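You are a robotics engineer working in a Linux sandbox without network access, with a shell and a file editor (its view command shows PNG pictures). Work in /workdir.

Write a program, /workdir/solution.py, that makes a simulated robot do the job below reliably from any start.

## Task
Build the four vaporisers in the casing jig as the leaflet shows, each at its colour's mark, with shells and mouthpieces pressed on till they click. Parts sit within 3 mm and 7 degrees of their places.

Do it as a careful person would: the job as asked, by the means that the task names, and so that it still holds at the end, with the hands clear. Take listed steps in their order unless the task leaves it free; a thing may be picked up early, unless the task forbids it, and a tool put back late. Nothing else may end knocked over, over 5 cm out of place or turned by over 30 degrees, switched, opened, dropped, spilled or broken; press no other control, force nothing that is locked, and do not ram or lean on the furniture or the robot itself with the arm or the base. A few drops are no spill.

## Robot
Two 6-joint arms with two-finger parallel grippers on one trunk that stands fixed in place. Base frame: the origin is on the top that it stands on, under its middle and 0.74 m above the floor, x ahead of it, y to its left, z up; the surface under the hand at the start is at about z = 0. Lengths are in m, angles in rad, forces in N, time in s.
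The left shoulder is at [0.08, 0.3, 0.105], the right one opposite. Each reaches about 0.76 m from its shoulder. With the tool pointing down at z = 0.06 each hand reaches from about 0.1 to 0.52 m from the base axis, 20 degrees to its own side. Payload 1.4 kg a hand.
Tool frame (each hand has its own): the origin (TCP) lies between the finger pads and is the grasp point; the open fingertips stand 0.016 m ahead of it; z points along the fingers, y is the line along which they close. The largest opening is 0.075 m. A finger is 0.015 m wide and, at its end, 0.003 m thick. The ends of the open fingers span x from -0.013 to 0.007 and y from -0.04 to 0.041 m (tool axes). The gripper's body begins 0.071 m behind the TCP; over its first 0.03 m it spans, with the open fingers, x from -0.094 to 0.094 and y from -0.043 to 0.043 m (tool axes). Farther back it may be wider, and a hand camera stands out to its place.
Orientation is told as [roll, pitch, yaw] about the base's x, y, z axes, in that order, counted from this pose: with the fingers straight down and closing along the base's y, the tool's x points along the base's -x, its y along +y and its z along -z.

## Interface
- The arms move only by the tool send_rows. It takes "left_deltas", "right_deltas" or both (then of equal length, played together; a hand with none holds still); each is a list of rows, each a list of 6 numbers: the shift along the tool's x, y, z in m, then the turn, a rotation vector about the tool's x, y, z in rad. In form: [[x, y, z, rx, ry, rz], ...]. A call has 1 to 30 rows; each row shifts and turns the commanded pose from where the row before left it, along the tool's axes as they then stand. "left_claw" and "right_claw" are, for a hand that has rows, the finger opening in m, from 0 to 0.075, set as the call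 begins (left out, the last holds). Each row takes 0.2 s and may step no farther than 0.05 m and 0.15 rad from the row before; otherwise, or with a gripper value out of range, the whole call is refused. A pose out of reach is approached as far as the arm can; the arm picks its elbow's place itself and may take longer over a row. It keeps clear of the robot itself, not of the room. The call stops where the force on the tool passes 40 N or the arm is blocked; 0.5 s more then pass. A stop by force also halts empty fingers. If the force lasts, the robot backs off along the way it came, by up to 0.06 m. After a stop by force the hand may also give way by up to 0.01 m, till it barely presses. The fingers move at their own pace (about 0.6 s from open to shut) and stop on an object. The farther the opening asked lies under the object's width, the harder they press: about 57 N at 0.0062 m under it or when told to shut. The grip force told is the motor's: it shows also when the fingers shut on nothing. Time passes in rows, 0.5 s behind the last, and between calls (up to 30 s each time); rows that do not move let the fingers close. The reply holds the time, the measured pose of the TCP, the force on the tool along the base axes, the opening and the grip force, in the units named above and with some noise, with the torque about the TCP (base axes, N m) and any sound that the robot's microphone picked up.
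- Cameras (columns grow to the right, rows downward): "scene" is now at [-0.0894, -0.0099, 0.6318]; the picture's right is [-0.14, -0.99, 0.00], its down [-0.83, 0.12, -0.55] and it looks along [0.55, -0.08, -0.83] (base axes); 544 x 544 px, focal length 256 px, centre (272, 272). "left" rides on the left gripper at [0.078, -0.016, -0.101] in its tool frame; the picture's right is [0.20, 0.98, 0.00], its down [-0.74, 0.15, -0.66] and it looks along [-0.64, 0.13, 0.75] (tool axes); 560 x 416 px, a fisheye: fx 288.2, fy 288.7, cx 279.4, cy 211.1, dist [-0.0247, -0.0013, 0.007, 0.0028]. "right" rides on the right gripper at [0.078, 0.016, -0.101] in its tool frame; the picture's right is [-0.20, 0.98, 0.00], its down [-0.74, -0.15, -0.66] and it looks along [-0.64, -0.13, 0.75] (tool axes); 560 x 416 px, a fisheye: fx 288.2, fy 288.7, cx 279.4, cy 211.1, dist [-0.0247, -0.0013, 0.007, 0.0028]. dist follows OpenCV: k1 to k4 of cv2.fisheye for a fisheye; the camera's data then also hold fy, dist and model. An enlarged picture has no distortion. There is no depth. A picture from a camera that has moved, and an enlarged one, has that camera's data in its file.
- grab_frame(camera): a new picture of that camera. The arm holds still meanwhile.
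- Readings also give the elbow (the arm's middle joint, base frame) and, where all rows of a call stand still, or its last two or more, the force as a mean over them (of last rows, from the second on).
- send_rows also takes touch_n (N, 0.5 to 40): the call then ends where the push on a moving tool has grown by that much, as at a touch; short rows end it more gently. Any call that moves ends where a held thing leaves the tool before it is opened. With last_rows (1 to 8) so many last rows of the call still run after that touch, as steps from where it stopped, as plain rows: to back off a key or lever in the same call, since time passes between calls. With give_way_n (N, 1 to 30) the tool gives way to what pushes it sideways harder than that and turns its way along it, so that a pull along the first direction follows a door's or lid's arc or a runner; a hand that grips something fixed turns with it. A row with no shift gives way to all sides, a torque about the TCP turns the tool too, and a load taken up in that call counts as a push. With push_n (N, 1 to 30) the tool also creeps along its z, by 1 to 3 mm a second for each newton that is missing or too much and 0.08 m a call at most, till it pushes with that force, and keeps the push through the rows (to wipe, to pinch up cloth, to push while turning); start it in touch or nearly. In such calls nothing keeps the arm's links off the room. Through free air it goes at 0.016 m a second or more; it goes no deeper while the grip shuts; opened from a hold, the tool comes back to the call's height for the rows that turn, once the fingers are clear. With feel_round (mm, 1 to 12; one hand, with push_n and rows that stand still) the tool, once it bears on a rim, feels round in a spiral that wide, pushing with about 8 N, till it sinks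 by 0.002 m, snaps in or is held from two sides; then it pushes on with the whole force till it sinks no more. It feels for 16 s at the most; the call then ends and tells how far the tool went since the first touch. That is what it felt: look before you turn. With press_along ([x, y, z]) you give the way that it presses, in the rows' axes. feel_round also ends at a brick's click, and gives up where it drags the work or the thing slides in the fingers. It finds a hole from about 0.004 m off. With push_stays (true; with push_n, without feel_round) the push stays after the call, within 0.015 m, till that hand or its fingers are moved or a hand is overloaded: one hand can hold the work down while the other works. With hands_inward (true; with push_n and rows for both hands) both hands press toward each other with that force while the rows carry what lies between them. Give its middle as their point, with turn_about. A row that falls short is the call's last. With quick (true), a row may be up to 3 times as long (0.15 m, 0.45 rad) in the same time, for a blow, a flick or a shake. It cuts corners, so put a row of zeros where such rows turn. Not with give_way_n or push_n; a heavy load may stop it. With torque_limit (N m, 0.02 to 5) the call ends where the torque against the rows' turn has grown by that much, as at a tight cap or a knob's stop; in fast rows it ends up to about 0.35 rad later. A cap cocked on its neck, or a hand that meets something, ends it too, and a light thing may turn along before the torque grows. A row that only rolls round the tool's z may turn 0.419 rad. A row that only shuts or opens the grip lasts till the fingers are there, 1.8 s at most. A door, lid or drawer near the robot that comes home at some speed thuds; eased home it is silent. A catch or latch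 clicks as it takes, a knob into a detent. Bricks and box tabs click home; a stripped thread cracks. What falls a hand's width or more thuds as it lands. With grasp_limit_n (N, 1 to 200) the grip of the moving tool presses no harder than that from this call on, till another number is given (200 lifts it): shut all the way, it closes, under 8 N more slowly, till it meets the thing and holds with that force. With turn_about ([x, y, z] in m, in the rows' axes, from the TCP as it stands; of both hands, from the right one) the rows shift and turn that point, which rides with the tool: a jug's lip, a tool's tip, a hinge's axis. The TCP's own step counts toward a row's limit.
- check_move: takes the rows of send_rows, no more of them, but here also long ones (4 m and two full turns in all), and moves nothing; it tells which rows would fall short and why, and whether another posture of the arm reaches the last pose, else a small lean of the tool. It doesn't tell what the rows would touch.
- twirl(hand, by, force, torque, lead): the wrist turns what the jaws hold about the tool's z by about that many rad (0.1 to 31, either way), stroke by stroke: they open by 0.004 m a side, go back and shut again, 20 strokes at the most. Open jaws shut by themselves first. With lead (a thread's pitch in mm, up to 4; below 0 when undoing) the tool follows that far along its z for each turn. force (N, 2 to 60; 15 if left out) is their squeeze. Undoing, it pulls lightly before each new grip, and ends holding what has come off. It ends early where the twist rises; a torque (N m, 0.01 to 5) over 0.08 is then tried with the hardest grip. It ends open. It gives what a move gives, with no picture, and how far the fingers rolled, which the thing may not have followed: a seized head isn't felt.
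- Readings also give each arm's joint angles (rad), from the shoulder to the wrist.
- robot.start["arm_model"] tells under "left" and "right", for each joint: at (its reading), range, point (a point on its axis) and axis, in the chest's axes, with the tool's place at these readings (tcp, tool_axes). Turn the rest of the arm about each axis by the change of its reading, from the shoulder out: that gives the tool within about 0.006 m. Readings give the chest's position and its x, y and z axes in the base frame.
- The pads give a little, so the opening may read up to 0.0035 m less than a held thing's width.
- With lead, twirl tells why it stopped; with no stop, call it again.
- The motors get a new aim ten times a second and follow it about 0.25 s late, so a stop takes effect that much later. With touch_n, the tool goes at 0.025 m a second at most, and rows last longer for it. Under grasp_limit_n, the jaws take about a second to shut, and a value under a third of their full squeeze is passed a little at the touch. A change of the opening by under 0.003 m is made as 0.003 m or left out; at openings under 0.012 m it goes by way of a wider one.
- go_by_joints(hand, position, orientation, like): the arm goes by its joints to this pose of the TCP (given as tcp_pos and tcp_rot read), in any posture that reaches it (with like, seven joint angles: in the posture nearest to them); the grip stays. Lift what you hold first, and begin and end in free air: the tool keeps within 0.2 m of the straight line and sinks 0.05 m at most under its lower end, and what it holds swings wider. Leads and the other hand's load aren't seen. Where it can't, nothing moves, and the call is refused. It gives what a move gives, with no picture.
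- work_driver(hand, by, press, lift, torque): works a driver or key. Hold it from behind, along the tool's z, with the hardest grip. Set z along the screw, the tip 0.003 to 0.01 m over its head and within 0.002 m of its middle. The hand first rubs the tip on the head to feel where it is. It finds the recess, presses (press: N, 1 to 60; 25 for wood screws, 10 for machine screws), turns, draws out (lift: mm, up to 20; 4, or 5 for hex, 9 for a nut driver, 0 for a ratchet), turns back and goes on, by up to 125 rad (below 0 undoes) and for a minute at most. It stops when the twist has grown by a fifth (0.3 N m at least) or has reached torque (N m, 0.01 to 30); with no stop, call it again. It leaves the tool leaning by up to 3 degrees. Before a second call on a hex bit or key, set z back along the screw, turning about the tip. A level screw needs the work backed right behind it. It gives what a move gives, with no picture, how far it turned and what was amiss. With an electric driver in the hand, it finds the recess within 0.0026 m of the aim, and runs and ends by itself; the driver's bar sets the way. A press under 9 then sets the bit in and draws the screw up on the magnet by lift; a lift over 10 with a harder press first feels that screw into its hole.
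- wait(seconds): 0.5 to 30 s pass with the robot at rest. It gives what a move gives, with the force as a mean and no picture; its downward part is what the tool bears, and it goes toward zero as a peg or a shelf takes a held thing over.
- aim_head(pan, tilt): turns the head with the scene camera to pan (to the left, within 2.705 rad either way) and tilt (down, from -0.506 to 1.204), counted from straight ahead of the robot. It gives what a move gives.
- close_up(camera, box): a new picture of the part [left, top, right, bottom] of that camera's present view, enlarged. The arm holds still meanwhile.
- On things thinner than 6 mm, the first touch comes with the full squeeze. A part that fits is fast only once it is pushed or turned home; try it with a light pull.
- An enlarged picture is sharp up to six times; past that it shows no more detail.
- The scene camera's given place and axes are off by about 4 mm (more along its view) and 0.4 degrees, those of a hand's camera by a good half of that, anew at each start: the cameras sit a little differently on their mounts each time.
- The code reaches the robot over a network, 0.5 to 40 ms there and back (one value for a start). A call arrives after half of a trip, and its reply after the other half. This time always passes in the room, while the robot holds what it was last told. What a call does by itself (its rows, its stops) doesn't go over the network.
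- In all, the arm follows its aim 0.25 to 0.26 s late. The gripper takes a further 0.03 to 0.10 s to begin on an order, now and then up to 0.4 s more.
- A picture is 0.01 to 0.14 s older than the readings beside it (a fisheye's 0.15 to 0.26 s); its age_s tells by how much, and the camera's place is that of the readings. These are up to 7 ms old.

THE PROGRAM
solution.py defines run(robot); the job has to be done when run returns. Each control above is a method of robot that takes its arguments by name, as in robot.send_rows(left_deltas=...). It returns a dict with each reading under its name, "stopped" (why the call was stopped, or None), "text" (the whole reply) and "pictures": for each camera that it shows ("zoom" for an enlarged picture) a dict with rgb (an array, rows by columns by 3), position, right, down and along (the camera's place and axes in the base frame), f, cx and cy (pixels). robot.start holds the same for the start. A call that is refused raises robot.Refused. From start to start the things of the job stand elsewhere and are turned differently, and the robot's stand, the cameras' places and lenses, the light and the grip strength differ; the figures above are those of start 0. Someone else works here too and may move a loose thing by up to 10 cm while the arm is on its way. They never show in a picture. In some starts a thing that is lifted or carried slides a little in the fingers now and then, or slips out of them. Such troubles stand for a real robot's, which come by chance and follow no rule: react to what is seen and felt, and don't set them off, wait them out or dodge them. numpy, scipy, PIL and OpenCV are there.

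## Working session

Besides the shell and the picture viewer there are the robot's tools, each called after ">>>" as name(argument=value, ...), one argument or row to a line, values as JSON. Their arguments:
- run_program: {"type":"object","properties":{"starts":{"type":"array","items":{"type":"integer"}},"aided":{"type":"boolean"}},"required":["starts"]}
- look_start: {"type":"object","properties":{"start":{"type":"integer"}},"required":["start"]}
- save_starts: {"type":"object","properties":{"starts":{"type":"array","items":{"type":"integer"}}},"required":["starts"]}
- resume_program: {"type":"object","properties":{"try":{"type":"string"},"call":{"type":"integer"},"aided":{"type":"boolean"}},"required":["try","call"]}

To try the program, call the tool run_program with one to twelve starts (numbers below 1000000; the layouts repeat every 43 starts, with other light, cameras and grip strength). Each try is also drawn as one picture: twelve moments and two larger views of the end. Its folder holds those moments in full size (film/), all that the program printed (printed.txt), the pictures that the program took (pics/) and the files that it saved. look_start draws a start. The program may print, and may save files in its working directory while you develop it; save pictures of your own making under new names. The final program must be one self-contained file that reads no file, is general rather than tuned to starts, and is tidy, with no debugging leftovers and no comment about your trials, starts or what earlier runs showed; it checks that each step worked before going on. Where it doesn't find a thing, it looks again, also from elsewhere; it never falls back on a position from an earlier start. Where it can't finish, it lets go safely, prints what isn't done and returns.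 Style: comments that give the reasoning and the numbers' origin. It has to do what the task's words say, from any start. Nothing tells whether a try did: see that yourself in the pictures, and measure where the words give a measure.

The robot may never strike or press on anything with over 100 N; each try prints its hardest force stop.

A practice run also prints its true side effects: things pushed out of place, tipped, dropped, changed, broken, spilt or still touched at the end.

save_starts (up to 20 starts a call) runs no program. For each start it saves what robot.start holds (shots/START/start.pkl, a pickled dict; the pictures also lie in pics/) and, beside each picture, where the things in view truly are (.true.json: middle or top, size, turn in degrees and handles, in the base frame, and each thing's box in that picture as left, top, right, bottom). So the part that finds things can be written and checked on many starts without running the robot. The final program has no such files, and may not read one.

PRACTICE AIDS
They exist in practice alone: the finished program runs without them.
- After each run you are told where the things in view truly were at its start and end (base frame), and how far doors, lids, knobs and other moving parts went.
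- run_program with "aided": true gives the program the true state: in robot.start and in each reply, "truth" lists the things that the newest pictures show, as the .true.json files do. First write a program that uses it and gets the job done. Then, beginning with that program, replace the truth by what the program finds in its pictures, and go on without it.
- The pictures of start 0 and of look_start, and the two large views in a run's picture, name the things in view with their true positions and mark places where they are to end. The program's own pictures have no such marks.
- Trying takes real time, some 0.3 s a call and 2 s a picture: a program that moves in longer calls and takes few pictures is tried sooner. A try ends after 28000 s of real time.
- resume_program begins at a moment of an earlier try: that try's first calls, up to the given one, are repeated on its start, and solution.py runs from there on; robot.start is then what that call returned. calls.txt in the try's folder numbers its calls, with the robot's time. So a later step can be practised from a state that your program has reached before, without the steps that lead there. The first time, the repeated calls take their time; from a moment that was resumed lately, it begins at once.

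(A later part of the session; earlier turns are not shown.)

>>> run_program(
  starts=[89,97,100,103,106,109,111,112,118,121],
  aided=false,
)

```text
start 89: the program ran to its end; ended at 1228 s after 1006 calls; force stops 0; side effects: none; picture: runs/037_start89/film.png
truly, at the start (base frame, m): red end cap middle [0.242, 0.093, 0.009], turned -170.0 degrees; padded core middle [0.368, -0.067, 0.04], turned 11.0 degrees; top seal middle [0.474, -0.571, 0.007], turned 142.0 degrees; yellow end cap middle [0.356, -0.221, 0.009], turned -128.0 degrees; padded core middle [0.531, -0.452, 0.04], turned 55.0 degrees; blue end cap middle [0.473, 0.044, 0.009], turned -82.0 degrees; padded core middle [0.379, -0.308, 0.021], turned -71.0 degrees; top seal middle [0.187, -0.231, 0.007], turned -100.0 degrees; purple end cap middle [0.072, 0.077, 0.009], turned -153.0 degrees; padded core middle [0.242, -0.228, 0.04], turned -95.0 degrees; top seal middle [0.168, -0.141, 0.007], turned -164.0 degrees; red shell middle [0.453, -0.041, 0.012], turned -156.0 degrees; red mouthpiece middle [0.301, -0.438, 0.01], turned -110.0 degrees; yellow shell middle [0.353, 0.094, 0.012], turned 22.0 degrees; yellow mouthpiece middle [0.446, -0.383, 0.015], turned -124.0 degrees; blue shell middle [0.231, -0.021, 0.012], turned 26.0 degrees
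truly, at the end (base frame, m): red end cap middle [0.303, -0.117, 0.015], turned -91.0 degrees; padded core middle [0.303, -0.18, 0.049], turned -90.0 degrees; top seal middle [0.303, -0.179, 0.087], turned -90.0 degrees; yellow end cap middle [0.303, -0.179, 0.015], turned -90.0 degrees; padded core middle [0.303, -0.242, 0.049], turned -91.0 degrees; top seal middle [0.303, -0.303, 0.087], turned -90.0 degrees; blue end cap middle [0.303, -0.241, 0.015], turned -91.0 degrees; padded core middle [0.303, -0.302, 0.049], turned -90.0 degrees; top seal middle [0.303, -0.241, 0.087], turned -91.0 degrees; padded core middle [0.303, -0.117, 0.049], turned -91.0 degrees; top seal middle [0.303, -0.117, 0.087], turned -92.0 degrees; red shell middle [0.303, -0.117, 0.053], turned 88.0 degrees; red mouthpiece middle [0.303, -0.117, 0.1], turned -92.0 degrees; yellow shell middle [0.303, -0.179, 0.053], turned -90.0 degrees; yellow mouthpiece middle [0.303, -0.179, 0.1], turned -92.0 degrees; blue shell middle [0.303, -0.241, 0.053], turned 89.0 degrees
All four vaporisers are built.

start 97: the program ran to its end; ended at 1398 s after 1092 calls; force stops 0; side effects: none; picture: runs/037_start97/film.png
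truly, at the start (base frame, m): red end cap middle [0.153, 0.065, 0.009], turned -164.0 degrees; padded core middle [0.31, 0.252, 0.04], turned -91.0 degrees; top seal middle [0.097, 0.062, 0.007], turned 79.0 degrees; yellow end cap middle [0.432, -0.008, 0.009], turned 30.0 degrees; padded core middle [0.378, -0.279, 0.04], turned -88.0 degrees; top seal middle [0.286, -0.407, 0.007], turned -67.0 degrees; blue end cap middle [0.001, 0.212, 0.009], turned -103.0 degrees; padded core middle [0.104, -0.149, 0.04], turned -117.0 degrees; top seal middle [0.133, 0.002, 0.007], turned -163.0 degrees; purple end cap middle [0.182, -0.085, 0.009], turned 51.0 degrees; padded core middle [0.18, -0.233, 0.04], turned 6.0 degrees; top seal middle [0.114, -0.05, 0.007], turned 136.0 degrees; red shell middle [0.395, 0.18, 0.012], turned -26.0 degrees; red mouthpiece middle [0.435, -0.221, 0.01], turned 114.0 degrees; yellow shell middle [0.199, 0.195, 0.012], turned -5.0 degrees; yellow mouthpiece middle [0.327, -0.211, 0.01], turned 55.0 degrees
truly, at the end (base frame, m): red end cap middle [0.253, 0.083, 0.015], turned 90.0 degrees; top seal middle [0.253, 0.022, 0.087], turned 90.0 degrees; yellow end cap middle [0.253, 0.021, 0.015], turned 90.0 degrees; padded core middle [0.253, 0.022, 0.049], turned -90.0 degrees; blue end cap middle [0.253, -0.041, 0.015], turned 90.0 degrees; padded core middle [0.253, -0.041, 0.049], turned -90.0 degrees; top seal middle [0.253, 0.083, 0.087], turned 90.0 degrees; purple end cap middle [0.253, -0.103, 0.015], turned 89.0 degrees; padded core middle [0.253, -0.104, 0.049], turned -91.0 degrees; top seal middle [0.253, -0.104, 0.087], turned 89.0 degrees; red shell middle [0.253, 0.083, 0.053], turned -90.0 degrees; red mouthpiece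 middle [0.253, 0.083, 0.1], turned -91.0 degrees; yellow shell middle [0.253, 0.021, 0.053], turned 90.0 degrees; yellow mouthpiece middle [0.253, 0.021, 0.1], turned 90.0 degrees; blue shell middle [0.253, -0.041, 0.053], turned -91.0 degrees; blue mouthpiece middle [0.253, -0.041, 0.1], turned -91.0 degrees
Looking again: the blue end cap slipped out of the left hand.
Looking again: the blue end cap does not sit in the fingers as it should.
All four vaporisers are built.

start 100: the program ran to its end; ended at 1338 s after 1030 calls; force stops 0; side effects: none; picture: runs/037_start100/film.png
truly, at the start (base frame, m): red end cap middle [0.328, 0.358, 0.009], turned -24.0 degrees; padded core middle [0.343, 0.414, 0.04], turned -27.0 degrees; top seal middle [0.192, -0.233, 0.007], turned 56.0 degrees; padded core middle [0.264, 0.194, 0.046], turned -161.0 degrees; top seal middle [0.143, -0.142, 0.007], turned 143.0 degrees; blue end cap middle [0.108, 0.083, 0.009], turned -79.0 degrees; padded core middle [0.031, -0.079, 0.04], turned 29.0 degrees; top seal middle [0.477, -0.031, 0.007], turned -81.0 degrees; purple end cap middle [0.36, 0.161, 0.009], turned -64.0 degrees; padded core middle [0.16, 0.127, 0.04], turned 60.0 degrees; top seal middle [0.204, 0.065, 0.007], turned 79.0 degrees; red shell middle [0.441, 0.273, 0.012], turned 140.0 degrees; red mouthpiece middle [0.342, -0.105, 0.01], turned 77.0 degrees; yellow shell middle [0.262, 0.394, 0.012], turned -177.0 degrees; yellow mouthpiece middle [0.445, -0.097, 0.01], turned 124.0 degrees; blue shell middle [0.375, 0.285, 0.037], turned -95.0 degrees
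truly, at the end (base frame, m): red end cap middle [0.303, 0.183, 0.015], turned -89.0 degrees; padded core middle [0.303, 0.183, 0.049], turned -89.0 degrees; yellow end cap middle [0.303, 0.121, 0.015], turned 91.0 degrees; padded core middle [0.303, 0.06, 0.049], turned -90.0 degrees; blue end cap middle [0.303, 0.059, 0.015], turned -90.0 degrees; top seal middle [0.303, 0.06, 0.087], turned -90.0 degrees; purple end cap middle [0.303, -0.003, 0.015], turned -91.0 degrees; padded core middle [0.303, 0.12, 0.049], turned -89.0 degrees; top seal middle [0.303, 0.183, 0.087], turned 91.0 degrees; red shell middle [0.303, 0.183, 0.053], turned 91.0 degrees; red mouthpiece middle [0.303, 0.183, 0.1], turned -88.0 degrees; yellow shell middle [0.303, 0.121, 0.053], turned 92.0 degrees; yellow mouthpiece middle [0.303, 0.121, 0.1], turned -88.0 degrees; blue shell middle [0.303, 0.059, 0.053], turned 90.0 degrees; blue mouthpiece middle [0.303, 0.059, 0.1], turned -90.0 degrees; purple shell middle [0.303, -0.003, 0.053], turned -91.0 degrees
All four vaporisers are built.

start 103: the program ran to its end; ended at 1302 s after 1093 calls; force stops 0; side effects: none; picture: runs/037_start103/film.png
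truly, at the start (base frame, m): red end cap middle [0.182, -0.2, 0.009], turned 137.0 degrees; padded core middle [0.266, -0.23, 0.046], turned -55.0 degrees; top seal middle [0.107, -0.523, 0.007], turned -37.0 degrees; yellow end cap middle [0.123, -0.188, 0.009], turned 27.0 degrees; padded core middle [0.479, -0.251, 0.04], turned 119.0 degrees; top seal middle [0.172, -0.457, 0.007], turned 154.0 degrees; blue end cap middle [0.269, -0.001, 0.009], turned 103.0 degrees; padded core middle [0.493, -0.606, 0.04], turned 123.0 degrees; top seal middle [0.218, -0.395, 0.007], turned -39.0 degrees; purple end cap middle [0.294, -0.131, 0.009], turned -38.0 degrees; padded core middle [0.369, -0.427, 0.04], turned 116.0 degrees; top seal middle [0.15, -0.297, 0.007], turned 73.0 degrees; red shell middle [0.465, -0.094, 0.012], turned 0.0 degrees; red mouthpiece middle [0.473, -0.487, 0.01], turned -37.0 degrees; yellow shell middle [0.183, 0.006, 0.012], turned -68.0 degrees; yellow mouthpiece middle [0.338, -0.641, 0.015], turned -111.0 degrees
truly, at the end (base frame, m): red end cap middle [0.303, -0.217, 0.015], turned 89.0 degrees; padded core middle [0.303, -0.34, 0.049], turned -91.0 degrees; yellow end cap middle [0.303, -0.279, 0.015], turned -90.0 degrees; padded core middle [0.303, -0.279, 0.049], turned -90.0 degrees; blue end cap middle [0.303, -0.341, 0.015], turned -90.0 degrees; padded core middle [0.303, -0.403, 0.049], turned -91.0 degrees; purple end cap middle [0.303, -0.403, 0.015], turned -90.0 degrees; padded core middle [0.303, -0.217, 0.049], turned -90.0 degrees; top seal middle [0.303, -0.403, 0.087], turned -91.0 degrees; red shell middle [0.303, -0.217, 0.053], turned 90.0 degrees; red mouthpiece middle [0.303, -0.217, 0.1], turned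 90.0 degrees; yellow shell middle [0.303, -0.279, 0.053], turned -90.0 degrees; yellow mouthpiece middle [0.303, -0.279, 0.1], turned 90.0 degrees; blue shell middle [0.303, -0.341, 0.053], turned 89.0 degrees; blue mouthpiece middle [0.303, -0.341, 0.1], turned -92.0 degrees; purple shell middle [0.303, -0.403, 0.053], turned -91.0 degrees
Looking again: the purple end cap is not where it was seen.
Looking again: the top seal does not sit in the fingers as it should.
All four vaporisers are built.

start 106: the program ran to its end; ended at 1340 s after 1095 calls; force stops 0; side effects: none; picture: runs/037_start106/film.png
truly, at the start (base frame, m): red end cap middle [0.13, 0.108, 0.009], turned 69.0 degrees; padded core middle [0.37, -0.135, 0.04], turned -94.0 degrees; top seal middle [0.438, -0.224, 0.007], turned -3.0 degrees; yellow end cap middle [0.422, 0.258, 0.009], turned -86.0 degrees; padded core middle [0.358, -0.205, 0.04], turned 132.0 degrees; top seal middle [0.221, 0.047, 0.007], turned 153.0 degrees; blue end cap middle [0.136, 0.233, 0.009], turned -164.0 degrees; padded core middle [0.137, -0.139, 0.04], turned 114.0 degrees; top seal middle [0.242, -0.121, 0.007], turned -107.0 degrees; purple end cap middle [0.324, 0.238, 0.009], turned -53.0 degrees; padded core middle [0.207, -0.082, 0.009], turned -88.0 degrees; top seal middle [0.17, -0.201, 0.007], turned 72.0 degrees; red shell middle [0.431, 0.118, 0.012], turned -5.0 degrees; red mouthpiece middle [0.317, -0.294, 0.01], turned -137.0 degrees; yellow shell middle [0.265, 0.138, 0.037], turned -119.0 degrees; yellow mouthpiece middle [0.54, -0.38, 0.01], turned -109.0 degrees
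truly, at the end (base frame, m): red end cap middle [0.303, 0.033, 0.015], turned 91.0 degrees; padded core middle [0.303, -0.03, 0.049], turned -90.0 degrees; top seal middle [0.303, 0.033, 0.087], turned 91.0 degrees; padded core middle [0.303, 0.033, 0.049], turned -89.0 degrees; top seal middle [0.303, -0.029, 0.087], turned 89.0 degrees; blue end cap middle [0.303, -0.091, 0.015], turned -91.0 degrees; padded core middle [0.303, -0.092, 0.049], turned -91.0 degrees; top seal middle [0.303, -0.153, 0.087], turned 89.0 degrees; purple end cap middle [0.303, -0.153, 0.015], turned -91.0 degrees; padded core middle [0.303, -0.153, 0.049], turned -91.0 degrees; top seal middle [0.303, -0.091, 0.087], turned 89.0 degrees; red shell middle [0.303, 0.033, 0.053], turned 91.0 degrees; red mouthpiece middle [0.303, 0.033, 0.1], turned 91.0 degrees; yellow shell middle [0.303, -0.029, 0.053], turned -91.0 degrees; yellow mouthpiece middle [0.303, -0.029, 0.1], turned 89.0 degrees; blue shell middle [0.303, -0.091, 0.053], turned -91.0 degrees
Looking again: the yellow end cap is not where it was seen.
Looking again: the red mouthpiece does not go home.
All four vaporisers are built.

start 109: the program ran to its end; ended at 1265 s after 975 calls; force stops 0; side effects: none; picture: runs/037_start109/film.png
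truly, at the start (base frame, m): red end cap middle [0.226, 0.164, 0.009], turned 52.0 degrees; padded core middle [0.434, 0.17, 0.04], turned -180.0 degrees; yellow end cap middle [0.198, 0.226, 0.009], turned 147.0 degrees; padded core middle [0.3, -0.255, 0.04], turned 77.0 degrees; top seal middle [0.183, -0.195, 0.007], turned -87.0 degrees; blue end cap middle [0.33, 0.213, 0.009], turned -2.0 degrees; padded core middle [0.441, -0.048, 0.04], turned 100.0 degrees; top seal middle [0.118, 0.006, 0.007], turned 160.0 degrees; purple end cap middle [0.305, -0.064, 0.009], turned -62.0 degrees; padded core middle [0.213, -0.421, 0.04], turned -148.0 degrees; top seal middle [0.433, -0.23, 0.007], turned 9.0 degrees; red shell middle [0.425, 0.096, 0.012], turned 58.0 degrees; red mouthpiece middle [0.361, -0.246, 0.01], turned -147.0 degrees; yellow shell middle [0.388, 0.223, 0.037], turned -68.0 degrees; yellow mouthpiece middle [0.475, -0.311, 0.01], turned -118.0 degrees; blue shell middle [0.305, 0.009, 0.012], turned -172.0 degrees
truly, at the end (base frame, m): red end cap middle [0.253, 0.033, 0.015], turned -90.0 degrees; yellow end cap middle [0.253, -0.029, 0.015], turned -90.0 degrees; padded core middle [0.253, -0.029, 0.049], turned -90.0 degrees; top seal middle [0.253, -0.091, 0.087], turned -91.0 degrees; top seal middle [0.253, -0.03, 0.087], turned -89.0 degrees; purple end cap middle [0.253, -0.153, 0.015], turned -91.0 degrees; top seal middle [0.253, 0.033, 0.087], turned 90.0 degrees; red shell middle [0.253, 0.033, 0.053], turned 90.0 degrees; red mouthpiece middle [0.253, 0.033, 0.1], turned 90.0 degrees; yellow shell middle [0.253, -0.029, 0.053], turned -90.0 degrees; yellow mouthpiece middle [0.253, -0.029, 0.1], turned 91.0 degrees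; blue shell middle [0.253, -0.091, 0.053], turned -91.0 degrees; blue mouthpiece middle [0.253, -0.091, 0.1], turned -92.0 degrees; purple shell middle [0.253, -0.153, 0.053], turned -91.0 degrees; purple mouthpiece middle [0.253, -0.153, 0.1], turned 88.0 degrees; clear cover middle [0.292, 0.355, 0.061], turned 0.0 degrees
All four vaporisers are built.

start 111: the program ran to its end; ended at 1389 s after 1114 calls; force stops 0; side effects: none; picture: runs/037_start111/film.png
truly, at the start (base frame, m): red end cap middle [0.185, -0.001, 0.009], turned 178.0 degrees; padded core middle [0.368, -0.179, 0.04], turned -179.0 degrees; top seal middle [0.289, -0.434, 0.007], turned 169.0 degrees; yellow end cap middle [0.245, -0.025, 0.009], turned 111.0 degrees; padded core middle [0.47, -0.177, 0.04], turned 136.0 degrees; top seal middle [0.239, -0.366, 0.007], turned -1.0 degrees; blue end cap middle [0.168, 0.088, 0.009], turned -22.0 degrees; padded core middle [0.474, -0.25, 0.04], turned -68.0 degrees; top seal middle [0.142, -0.507, 0.007], turned 141.0 degrees; purple end cap middle [0.186, -0.229, 0.009], turned 168.0 degrees; padded core middle [0.199, -0.447, 0.04], turned 75.0 degrees; top seal middle [0.15, -0.313, 0.007], turned 58.0 degrees; red shell middle [0.451, 0.022, 0.012], turned -114.0 degrees; red mouthpiece middle [0.468, -0.375, 0.01], turned 3.0 degrees; yellow shell middle [0.348, 0.076, 0.012], turned -43.0 degrees; yellow mouthpiece middle [0.456, -0.442, 0.01], turned 84.0 degrees
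truly, at the end (base frame, m): red end cap middle [0.303, -0.117, 0.015], turned -91.0 degrees; padded core middle [0.303, -0.117, 0.049], turned -91.0 degrees; top seal middle [0.303, -0.179, 0.087], turned -91.0 degrees; yellow end cap middle [0.303, -0.179, 0.015], turned 88.0 degrees; padded core middle [0.303, -0.241, 0.049], turned -92.0 degrees; top seal middle [0.303, -0.241, 0.087], turned 88.0 degrees; blue end cap middle [0.303, -0.241, 0.015], turned 88.0 degrees; padded core middle [0.303, -0.303, 0.049], turned -91.0 degrees; top seal middle [0.303, -0.117, 0.087], turned -91.0 degrees; purple end cap middle [0.303, -0.303, 0.015], turned -91.0 degrees; padded core middle [0.303, -0.179, 0.049], turned -92.0 degrees; top seal middle [0.303, -0.303, 0.087], turned 87.0 degrees; red shell middle [0.303, -0.117, 0.053], turned -91.0 degrees; red mouthpiece middle [0.303, -0.117, 0.1], turned -92.0 degrees; yellow shell middle [0.303, -0.179, 0.053], turned -91.0 degrees; yellow mouthpiece middle [0.303, -0.179, 0.1], turned -92.0 degrees
Looking again: the blue mouthpiece is not where it was seen.
All four vaporisers are built.

start 112: the program ran to its end; ended at 1477 s after 1060 calls; force stops 0; side effects: none; picture: runs/037_start112/film.png
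truly, at the start (base frame, m): red end cap middle [0.127, 0.171, 0.009], turned 85.0 degrees; padded core middle [0.289, 0.268, 0.04], turned 107.0 degrees; top seal middle [0.351, -0.322, 0.007], turned 76.0 degrees; yellow end cap middle [0.159, 0.051, 0.009], turned 29.0 degrees; padded core middle [0.059, -0.091, 0.04], turned 56.0 degrees; top seal middle [0.27, -0.436, 0.007], turned -109.0 degrees; blue end cap middle [0.507, 0.225, 0.009], turned 176.0 degrees; padded core middle [0.323, -0.079, 0.04], turned 116.0 degrees; top seal middle [0.233, -0.285, 0.007], turned 5.0 degrees; purple end cap middle [0.008, 0.19, 0.009], turned -143.0 degrees; padded core middle [0.282, 0.114, 0.04], turned 138.0 degrees; top seal middle [0.187, -0.411, 0.007], turned -134.0 degrees; red shell middle [0.437, 0.154, 0.012], turned 133.0 degrees; red mouthpiece middle [0.42, -0.223, 0.01], turned 174.0 degrees; yellow shell middle [0.23, 0.214, 0.012], turned 19.0 degrees; yellow mouthpiece middle [0.418, -0.401, 0.01], turned -43.0 degrees
truly, at the end (base frame, m): red end cap middle [0.253, 0.033, 0.015], turned 90.0 degrees; padded core middle [0.253, -0.154, 0.049], turned -90.0 degrees; top seal middle [0.253, 0.033, 0.087], turned -90.0 degrees; yellow end cap middle [0.253, -0.029, 0.015], turned 90.0 degrees; padded core middle [0.254, -0.092, 0.049], turned -91.0 degrees; top seal middle [0.253, -0.029, 0.087], turned 90.0 degrees; padded core middle [0.253, 0.033, 0.049], turned -90.0 degrees; top seal middle [0.253, -0.153, 0.087], turned 89.0 degrees; purple end cap middle [0.253, -0.153, 0.015], turned 90.0 degrees; padded core middle [0.253, -0.029, 0.049], turned -89.0 degrees; red shell middle [0.253, 0.033, 0.053], turned 90.0 degrees; red mouthpiece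 middle [0.253, 0.033, 0.1], turned 90.0 degrees; yellow shell middle [0.253, -0.029, 0.053], turned 90.0 degrees; yellow mouthpiece middle [0.253, -0.029, 0.1], turned 89.0 degrees; blue shell middle [0.253, -0.091, 0.053], turned -91.0 degrees; blue mouthpiece middle [0.253, -0.091, 0.1], turned -92.0 degrees
Looking again: no free way for the left arm.
Looking again: the core slipped out of the left hand.
All four vaporisers are built.

start 118: the program ran to its end; ended at 1392 s after 1056 calls; force stops 0; side effects: none; picture: runs/037_start118/film.png
truly, at the start (base frame, m): red end cap middle [0.162, 0.141, 0.009], turned -161.0 degrees; padded core middle [0.453, 0.291, 0.04], turned -96.0 degrees; top seal middle [0.219, -0.219, 0.007], turned -34.0 degrees; yellow end cap middle [0.47, 0.235, 0.009], turned -155.0 degrees; padded core middle [0.287, -0.251, 0.04], turned -79.0 degrees; top seal middle [0.366, -0.375, 0.007], turned -87.0 degrees; blue end cap middle [0.127, 0.212, 0.009], turned -75.0 degrees; padded core middle [0.477, -0.135, 0.04], turned 19.0 degrees; top seal middle [0.111, -0.031, 0.007], turned 49.0 degrees; purple end cap middle [0.179, 0.259, 0.009], turned 112.0 degrees; padded core middle [0.325, -0.136, 0.046], turned -143.0 degrees; red shell middle [0.484, 0.109, 0.012], turned -16.0 degrees; red mouthpiece middle [0.365, -0.286, 0.01], turned -158.0 degrees; yellow shell middle [0.262, 0.252, 0.012], turned 43.0 degrees; yellow mouthpiece middle [0.594, -0.293, 0.01], turned 116.0 degrees; blue shell middle [0.338, 0.144, 0.012], turned 38.0 degrees
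truly, at the end (base frame, m): red end cap middle [0.303, 0.083, 0.015], turned 90.0 degrees; top seal middle [0.303, -0.041, 0.087], turned 90.0 degrees; padded core middle [0.303, 0.021, 0.049], turned -90.0 degrees; top seal middle [0.303, 0.083, 0.087], turned 90.0 degrees; blue end cap middle [0.303, -0.041, 0.015], turned 90.0 degrees; padded core middle [0.303, -0.104, 0.049], turned -90.0 degrees; top seal middle [0.182, -0.046, 0.007], turned 175.0 degrees; purple end cap middle [0.303, -0.103, 0.015], turned -90.0 degrees; padded core middle [0.303, 0.083, 0.049], turned -90.0 degrees; red shell middle [0.303, 0.083, 0.053], turned -90.0 degrees; red mouthpiece middle [0.303, 0.083, 0.1], turned -89.0 degrees; yellow shell middle [0.303, 0.021, 0.053], turned 90.0 degrees; yellow mouthpiece middle [0.303, 0.021, 0.1], turned 90.0 degrees; blue shell middle [0.303, -0.041, 0.053], turned -89.0 degrees; blue mouthpiece middle [0.303, -0.041, 0.1], turned -90.0 degrees; purple shell middle [0.303, -0.103, 0.053], turned -89.0 degrees
Looking again: the yellow shell slipped out of the left hand.
Looking again: the top seal slipped out of the left hand.
All four vaporisers are built.

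start 121: the program ran to its end; ended at 1612 s after 1192 calls; force stops 0; side effects: none; picture: runs/037_start121/film.png
truly, at the start (base frame, m): red end cap middle [0.075, 0.096, 0.009], turned -55.0 degrees; padded core middle [0.211, -0.061, 0.009], turned -90.0 degrees; top seal middle [0.156, -0.236, 0.007], turned 4.0 degrees; yellow end cap middle [0.077, 0.015, 0.009], turned -179.0 degrees; padded core middle [0.176, -0.031, 0.04], turned -89.0 degrees; top seal middle [0.183, -0.091, 0.007], turned -107.0 degrees; blue end cap middle [0.481, 0.022, 0.009], turned 133.0 degrees; padded core middle [0.215, -0.162, 0.04], turned -49.0 degrees; top seal middle [0.263, -0.469, 0.007], turned -149.0 degrees; purple end cap middle [0.156, 0.199, 0.009], turned -170.0 degrees; padded core middle [0.194, -0.225, 0.014], turned -51.0 degrees; top seal middle [0.353, -0.295, 0.007], turned 90.0 degrees; red shell middle [0.376, 0.05, 0.037], turned -110.0 degrees; red mouthpiece middle [0.422, -0.313, 0.01], turned 64.0 degrees; yellow shell middle [0.265, 0.143, 0.012], turned 110.0 degrees; blue shell middle [0.372, 0.121, 0.012], turned 124.0 degrees
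truly, at the end (base frame, m): red end cap middle [0.303, -0.017, 0.015], turned -91.0 degrees; padded core middle [0.304, -0.142, 0.049], turned -91.0 degrees; top seal middle [0.303, -0.203, 0.087], turned 88.0 degrees; yellow end cap middle [0.303, -0.079, 0.015], turned -91.0 degrees; padded core middle [0.303, -0.018, 0.049], turned -91.0 degrees; top seal middle [0.303, -0.017, 0.087], turned -91.0 degrees; blue end cap middle [0.303, -0.141, 0.015], turned 89.0 degrees; padded core middle [0.304, -0.08, 0.049], turned -91.0 degrees; top seal middle [0.304, -0.141, 0.087], turned -91.0 degrees; purple end cap middle [0.303, -0.203, 0.015], turned -91.0 degrees; padded core middle [0.303, -0.203, 0.049], turned -92.0 degrees; top seal middle [0.303, -0.08, 0.087], turned -93.0 degrees; red shell middle [0.303, -0.017, 0.053], turned -91.0 degrees; red mouthpiece middle [0.303, -0.017, 0.1], turned 88.0 degrees; yellow shell middle [0.303, -0.079, 0.053], turned -92.0 degrees; yellow mouthpiece middle [0.303, -0.079, 0.1], turned -93.0 degrees
Looking again: the core is not where it was seen.
Looking again: no core that is still needed can be found.
Looking again: the yellow shell slipped out of the left hand.
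All four vaporisers are built.
```

```bash
cd /workdir; ls; wc -l src/*; grep -nE "MOVE|REPLAN|TROUBLE|doubt|scene;|built|   [!?] " runs/037_start118/dev.txt | head -80
```

```text
dev
hist
mont.py
pics
runs
shots
solution.py
src
start0
      0 src/__pycache__
    121 src/a_geom.py
    104 src/b_shape.py
    189 src/c_parts.py
    295 src/d_view.py
    109 src/devlog.py
    304 src/e_find.py
    402 src/f_arm.py
    486 src/g_plan.py
    344 src/h_bench.py
    414 src/i_hands.py
    171 src/j_job.py
   2939 total
26:   7   73    #3 scene; missing ['top seal']
53:  89  165    #18 scene; missing ['top seal']
55: 100  181    #19 scene; missing []
57: 100  186 MOVE red end cap left cost -0.2 width 24 height 8 lean 0 final
80: 132  229    #24 built sup 0.98 n 340 sup 0.92 n 201
81: 132  229    built (0.3 0.0 -0.5)mm (-0.1 0.2 0.5)deg mark 0.00 []
82: 132  229    CK 85 built red end cap 247 MB
83: 132  234 MOVE yellow end cap left cost 0.2 width 24 height 8 lean 6 final
106: 159  271    #29 built sup 1.00 n 422 sup 0.92 n 193
107: 159  271    built (-0.1 -0.2 -0.5)mm (0.0 0.5 0.2)deg mark 0.00 []
108: 159  271    CK 109 built yellow end cap 247 MB
109: 159  273 MOVE purple end cap left cost 1.3 width 38 height 8 lean 6 final
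133: 190  315    #34 built sup 0.96 n 337 sup 0.92 n 195
134: 190  315    built (0.3 -0.6 -0.4)mm (-0.2 0.3 0.7)deg mark 0.00 []
135: 190  315    CK 135 built purple end cap 247 MB
136: 190  317 MOVE blue end cap left cost 1.6 width 38 height 8 lean 6 final
137: 190  317    ? left hand would fall short: row 14, 15 (row 14: the arm would meet the robot's body; short by 0.012 m and 0.0 rad; no clear posture reaches the last pose from here; it does with the tool turned by [-0 15
138: 190  318 MOVE blue end cap left cost 2.2 width 38 height 8 lean 18 final
162: 223  364    #39 built sup 1.00 n 390 sup 0.89 n 210
163: 223  364    built (0.1 0.1 -0.8)mm (-0.2 0.1 -0.5)deg mark 0.00 []
164: 223  364    CK 163 built blue end cap 247 MB
169: 230  378    doubt purple end cap 0.56 72 (2.3 1.1 1.1)mm (2.4 0.8 1.8)deg
170: 230  378    #40 scene; missing []
172: 230  389 MOVE core right cost 0.1 width 18 height 57 lean 18 final
206: 264  432    #45 built sup 0.99 n 284 sup 0.80 n 239
207: 264  432    built (0.6 0.0 0.4)mm (0.1 0.3 -0.2)deg mark 0.29 []
208: 264  432    CK 205 built core 323 MB
209: 264  442 MOVE core right cost 0.0 width 18 height 57 lean 12 final
240: 296  480    #50 built sup 1.00 n 392 sup 0.63 n 236
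241: 296  480    built (0.4 0.8 0.3)mm (0.0 -0.0 -0.2)deg mark 0.22 []
242: 296  481    CK 231 built core 323 MB
243: 296  488 MOVE core left cost 0.2 width 18 height 57 lean 12 final
275: 330  529    #55 built sup 0.99 n 353 sup 0.67 n 223
276: 330  529    built (0.0 0.5 0.4)mm (0.1 -0.1 -0.4)deg mark 0.23 []
277: 330  529    CK 261 built core 323 MB
278: 330  532 MOVE core right cost 1.9 width 18 height 57 lean 18 via tilt 0 at [190. -50.]
282: 340  547    #57 scene; missing ['core']
283: 340  549    #58 scene; missing ['core']
300: 365  585 MOVE core right cost 0.0 width 18 height 57 lean 12 final
333: 398  634    #66 built sup 0.96 n 295 sup 0.65 n 235
334: 398  634    built (0.3 0.4 0.4)mm (0.1 0.1 0.2)deg mark 0.25 []
335: 398  635    CK 313 built core 323 MB
340: 404  646    #67 scene; missing []
342: 404  655 MOVE red shell right cost 2.8 width 38 height 60 lean 54 via tilt 0 at [190. -50.]
362: 443  729    #72 scene; missing []
366: 443  748 MOVE red shell left cost 0.4 width 24 height 60 lean 12 final
408: 495  808    ! heard: snap
411: 499  814    #79 built sup 0.99 n 301 sup 0.90 n 298
412: 499  814    built (-0.1 -0.1 -1.2)mm (-0.1 0.4 0.3)deg mark 0.00 []
413: 499  814    CK 386 built red shell 323 MB
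414: 499  828 MOVE yellow shell left cost 3.6 width 38 height 66 lean 72 via tilt 0 at [190. -50.]
423: 529  879    ! heard: thud
424: 529  879    ! stopped in row 23 (left hand): the held thing left the tool; the commanded pose is now the measured one
425: 529  879 TROUBLE the yellow shell slipped out of the left hand
431: 533  891    #82 scene; missing []
433: 533  901 MOVE yellow shell left cost 3.9 width 38 height 48 lean 48 via tilt 0 at [190.  85.]
451: 568  964 MOVE yellow shell left cost 0.6 width 24 height 48 lean 12 final
512: 633 1064    ! heard: snap
515: 637 1070    #94 built sup 0.99 n 285 sup 0.88 n 274
516: 637 1070    built (0.5 -0.2 -0.9)mm (-0.2 0.5 0.1)deg mark 0.00 []
517: 637 1070    CK 486 built yellow shell 323 MB
518: 637 1080 MOVE blue shell right cost 5.1 width 38 height 66 lean 48 via tilt 0 at [190. -50.]
531: 672 1127 REPLAN blue shell right cost 2.3 width 38 height 66 lean 40 via tilt 0 at [190. -50.]
546: 689 1152 MOVE blue shell right cost 0.6 width 24 height 48 lean 12 final
588: 737 1211    ! heard: snap
591: 740 1217    #105 built sup 0.98 n 311 sup 0.70 n 286
592: 740 1217    built (0.2 -0.3 -1.4)mm (-0.3 -0.4 0.3)deg mark 0.00 []
593: 740 1217    CK 557 built blue shell 323 MB
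594: 740 1220 MOVE purple shell left cost 5.5 width 38 height 60 lean 102 via tilt 90 at [343. 267.]
611: 769 1258 MOVE purple shell right cost 2.7 width 38 height 60 lean 48 via tilt 0 at [190. -50.]
623: 800 1310 REPLAN purple shell right cost 2.5 width 38 height 60 lean 41 via tilt 0 at [190. -50.]
638: 817 1337 MOVE purple shell right cost 0.5 width 24 height 60 lean 12 final
680: 855 1414    ! heard: snap
683: 859 1421    #120 built sup 0.96 n 296 sup 0.86 n 298
684: 859 1421    built (0.3 0.1 -0.7)mm (0.2 -0.5 -0.6)deg mark 0.00 []
685: 859 1421    CK 647 built purple shell 323 MB
690: 864 1437    #121 scene; missing []
692: 864 1464 MOVE top seal left cost 1.9 width 10 height 10 lean 12 final
700: 889 1491    ! stopped in row 6 (left hand): the held thing left the tool; the commanded pose is now the measured one
701: 889 1491 TROUBLE the top seal slipped out of the left handwc: src/__pycache__: Is a directory
```

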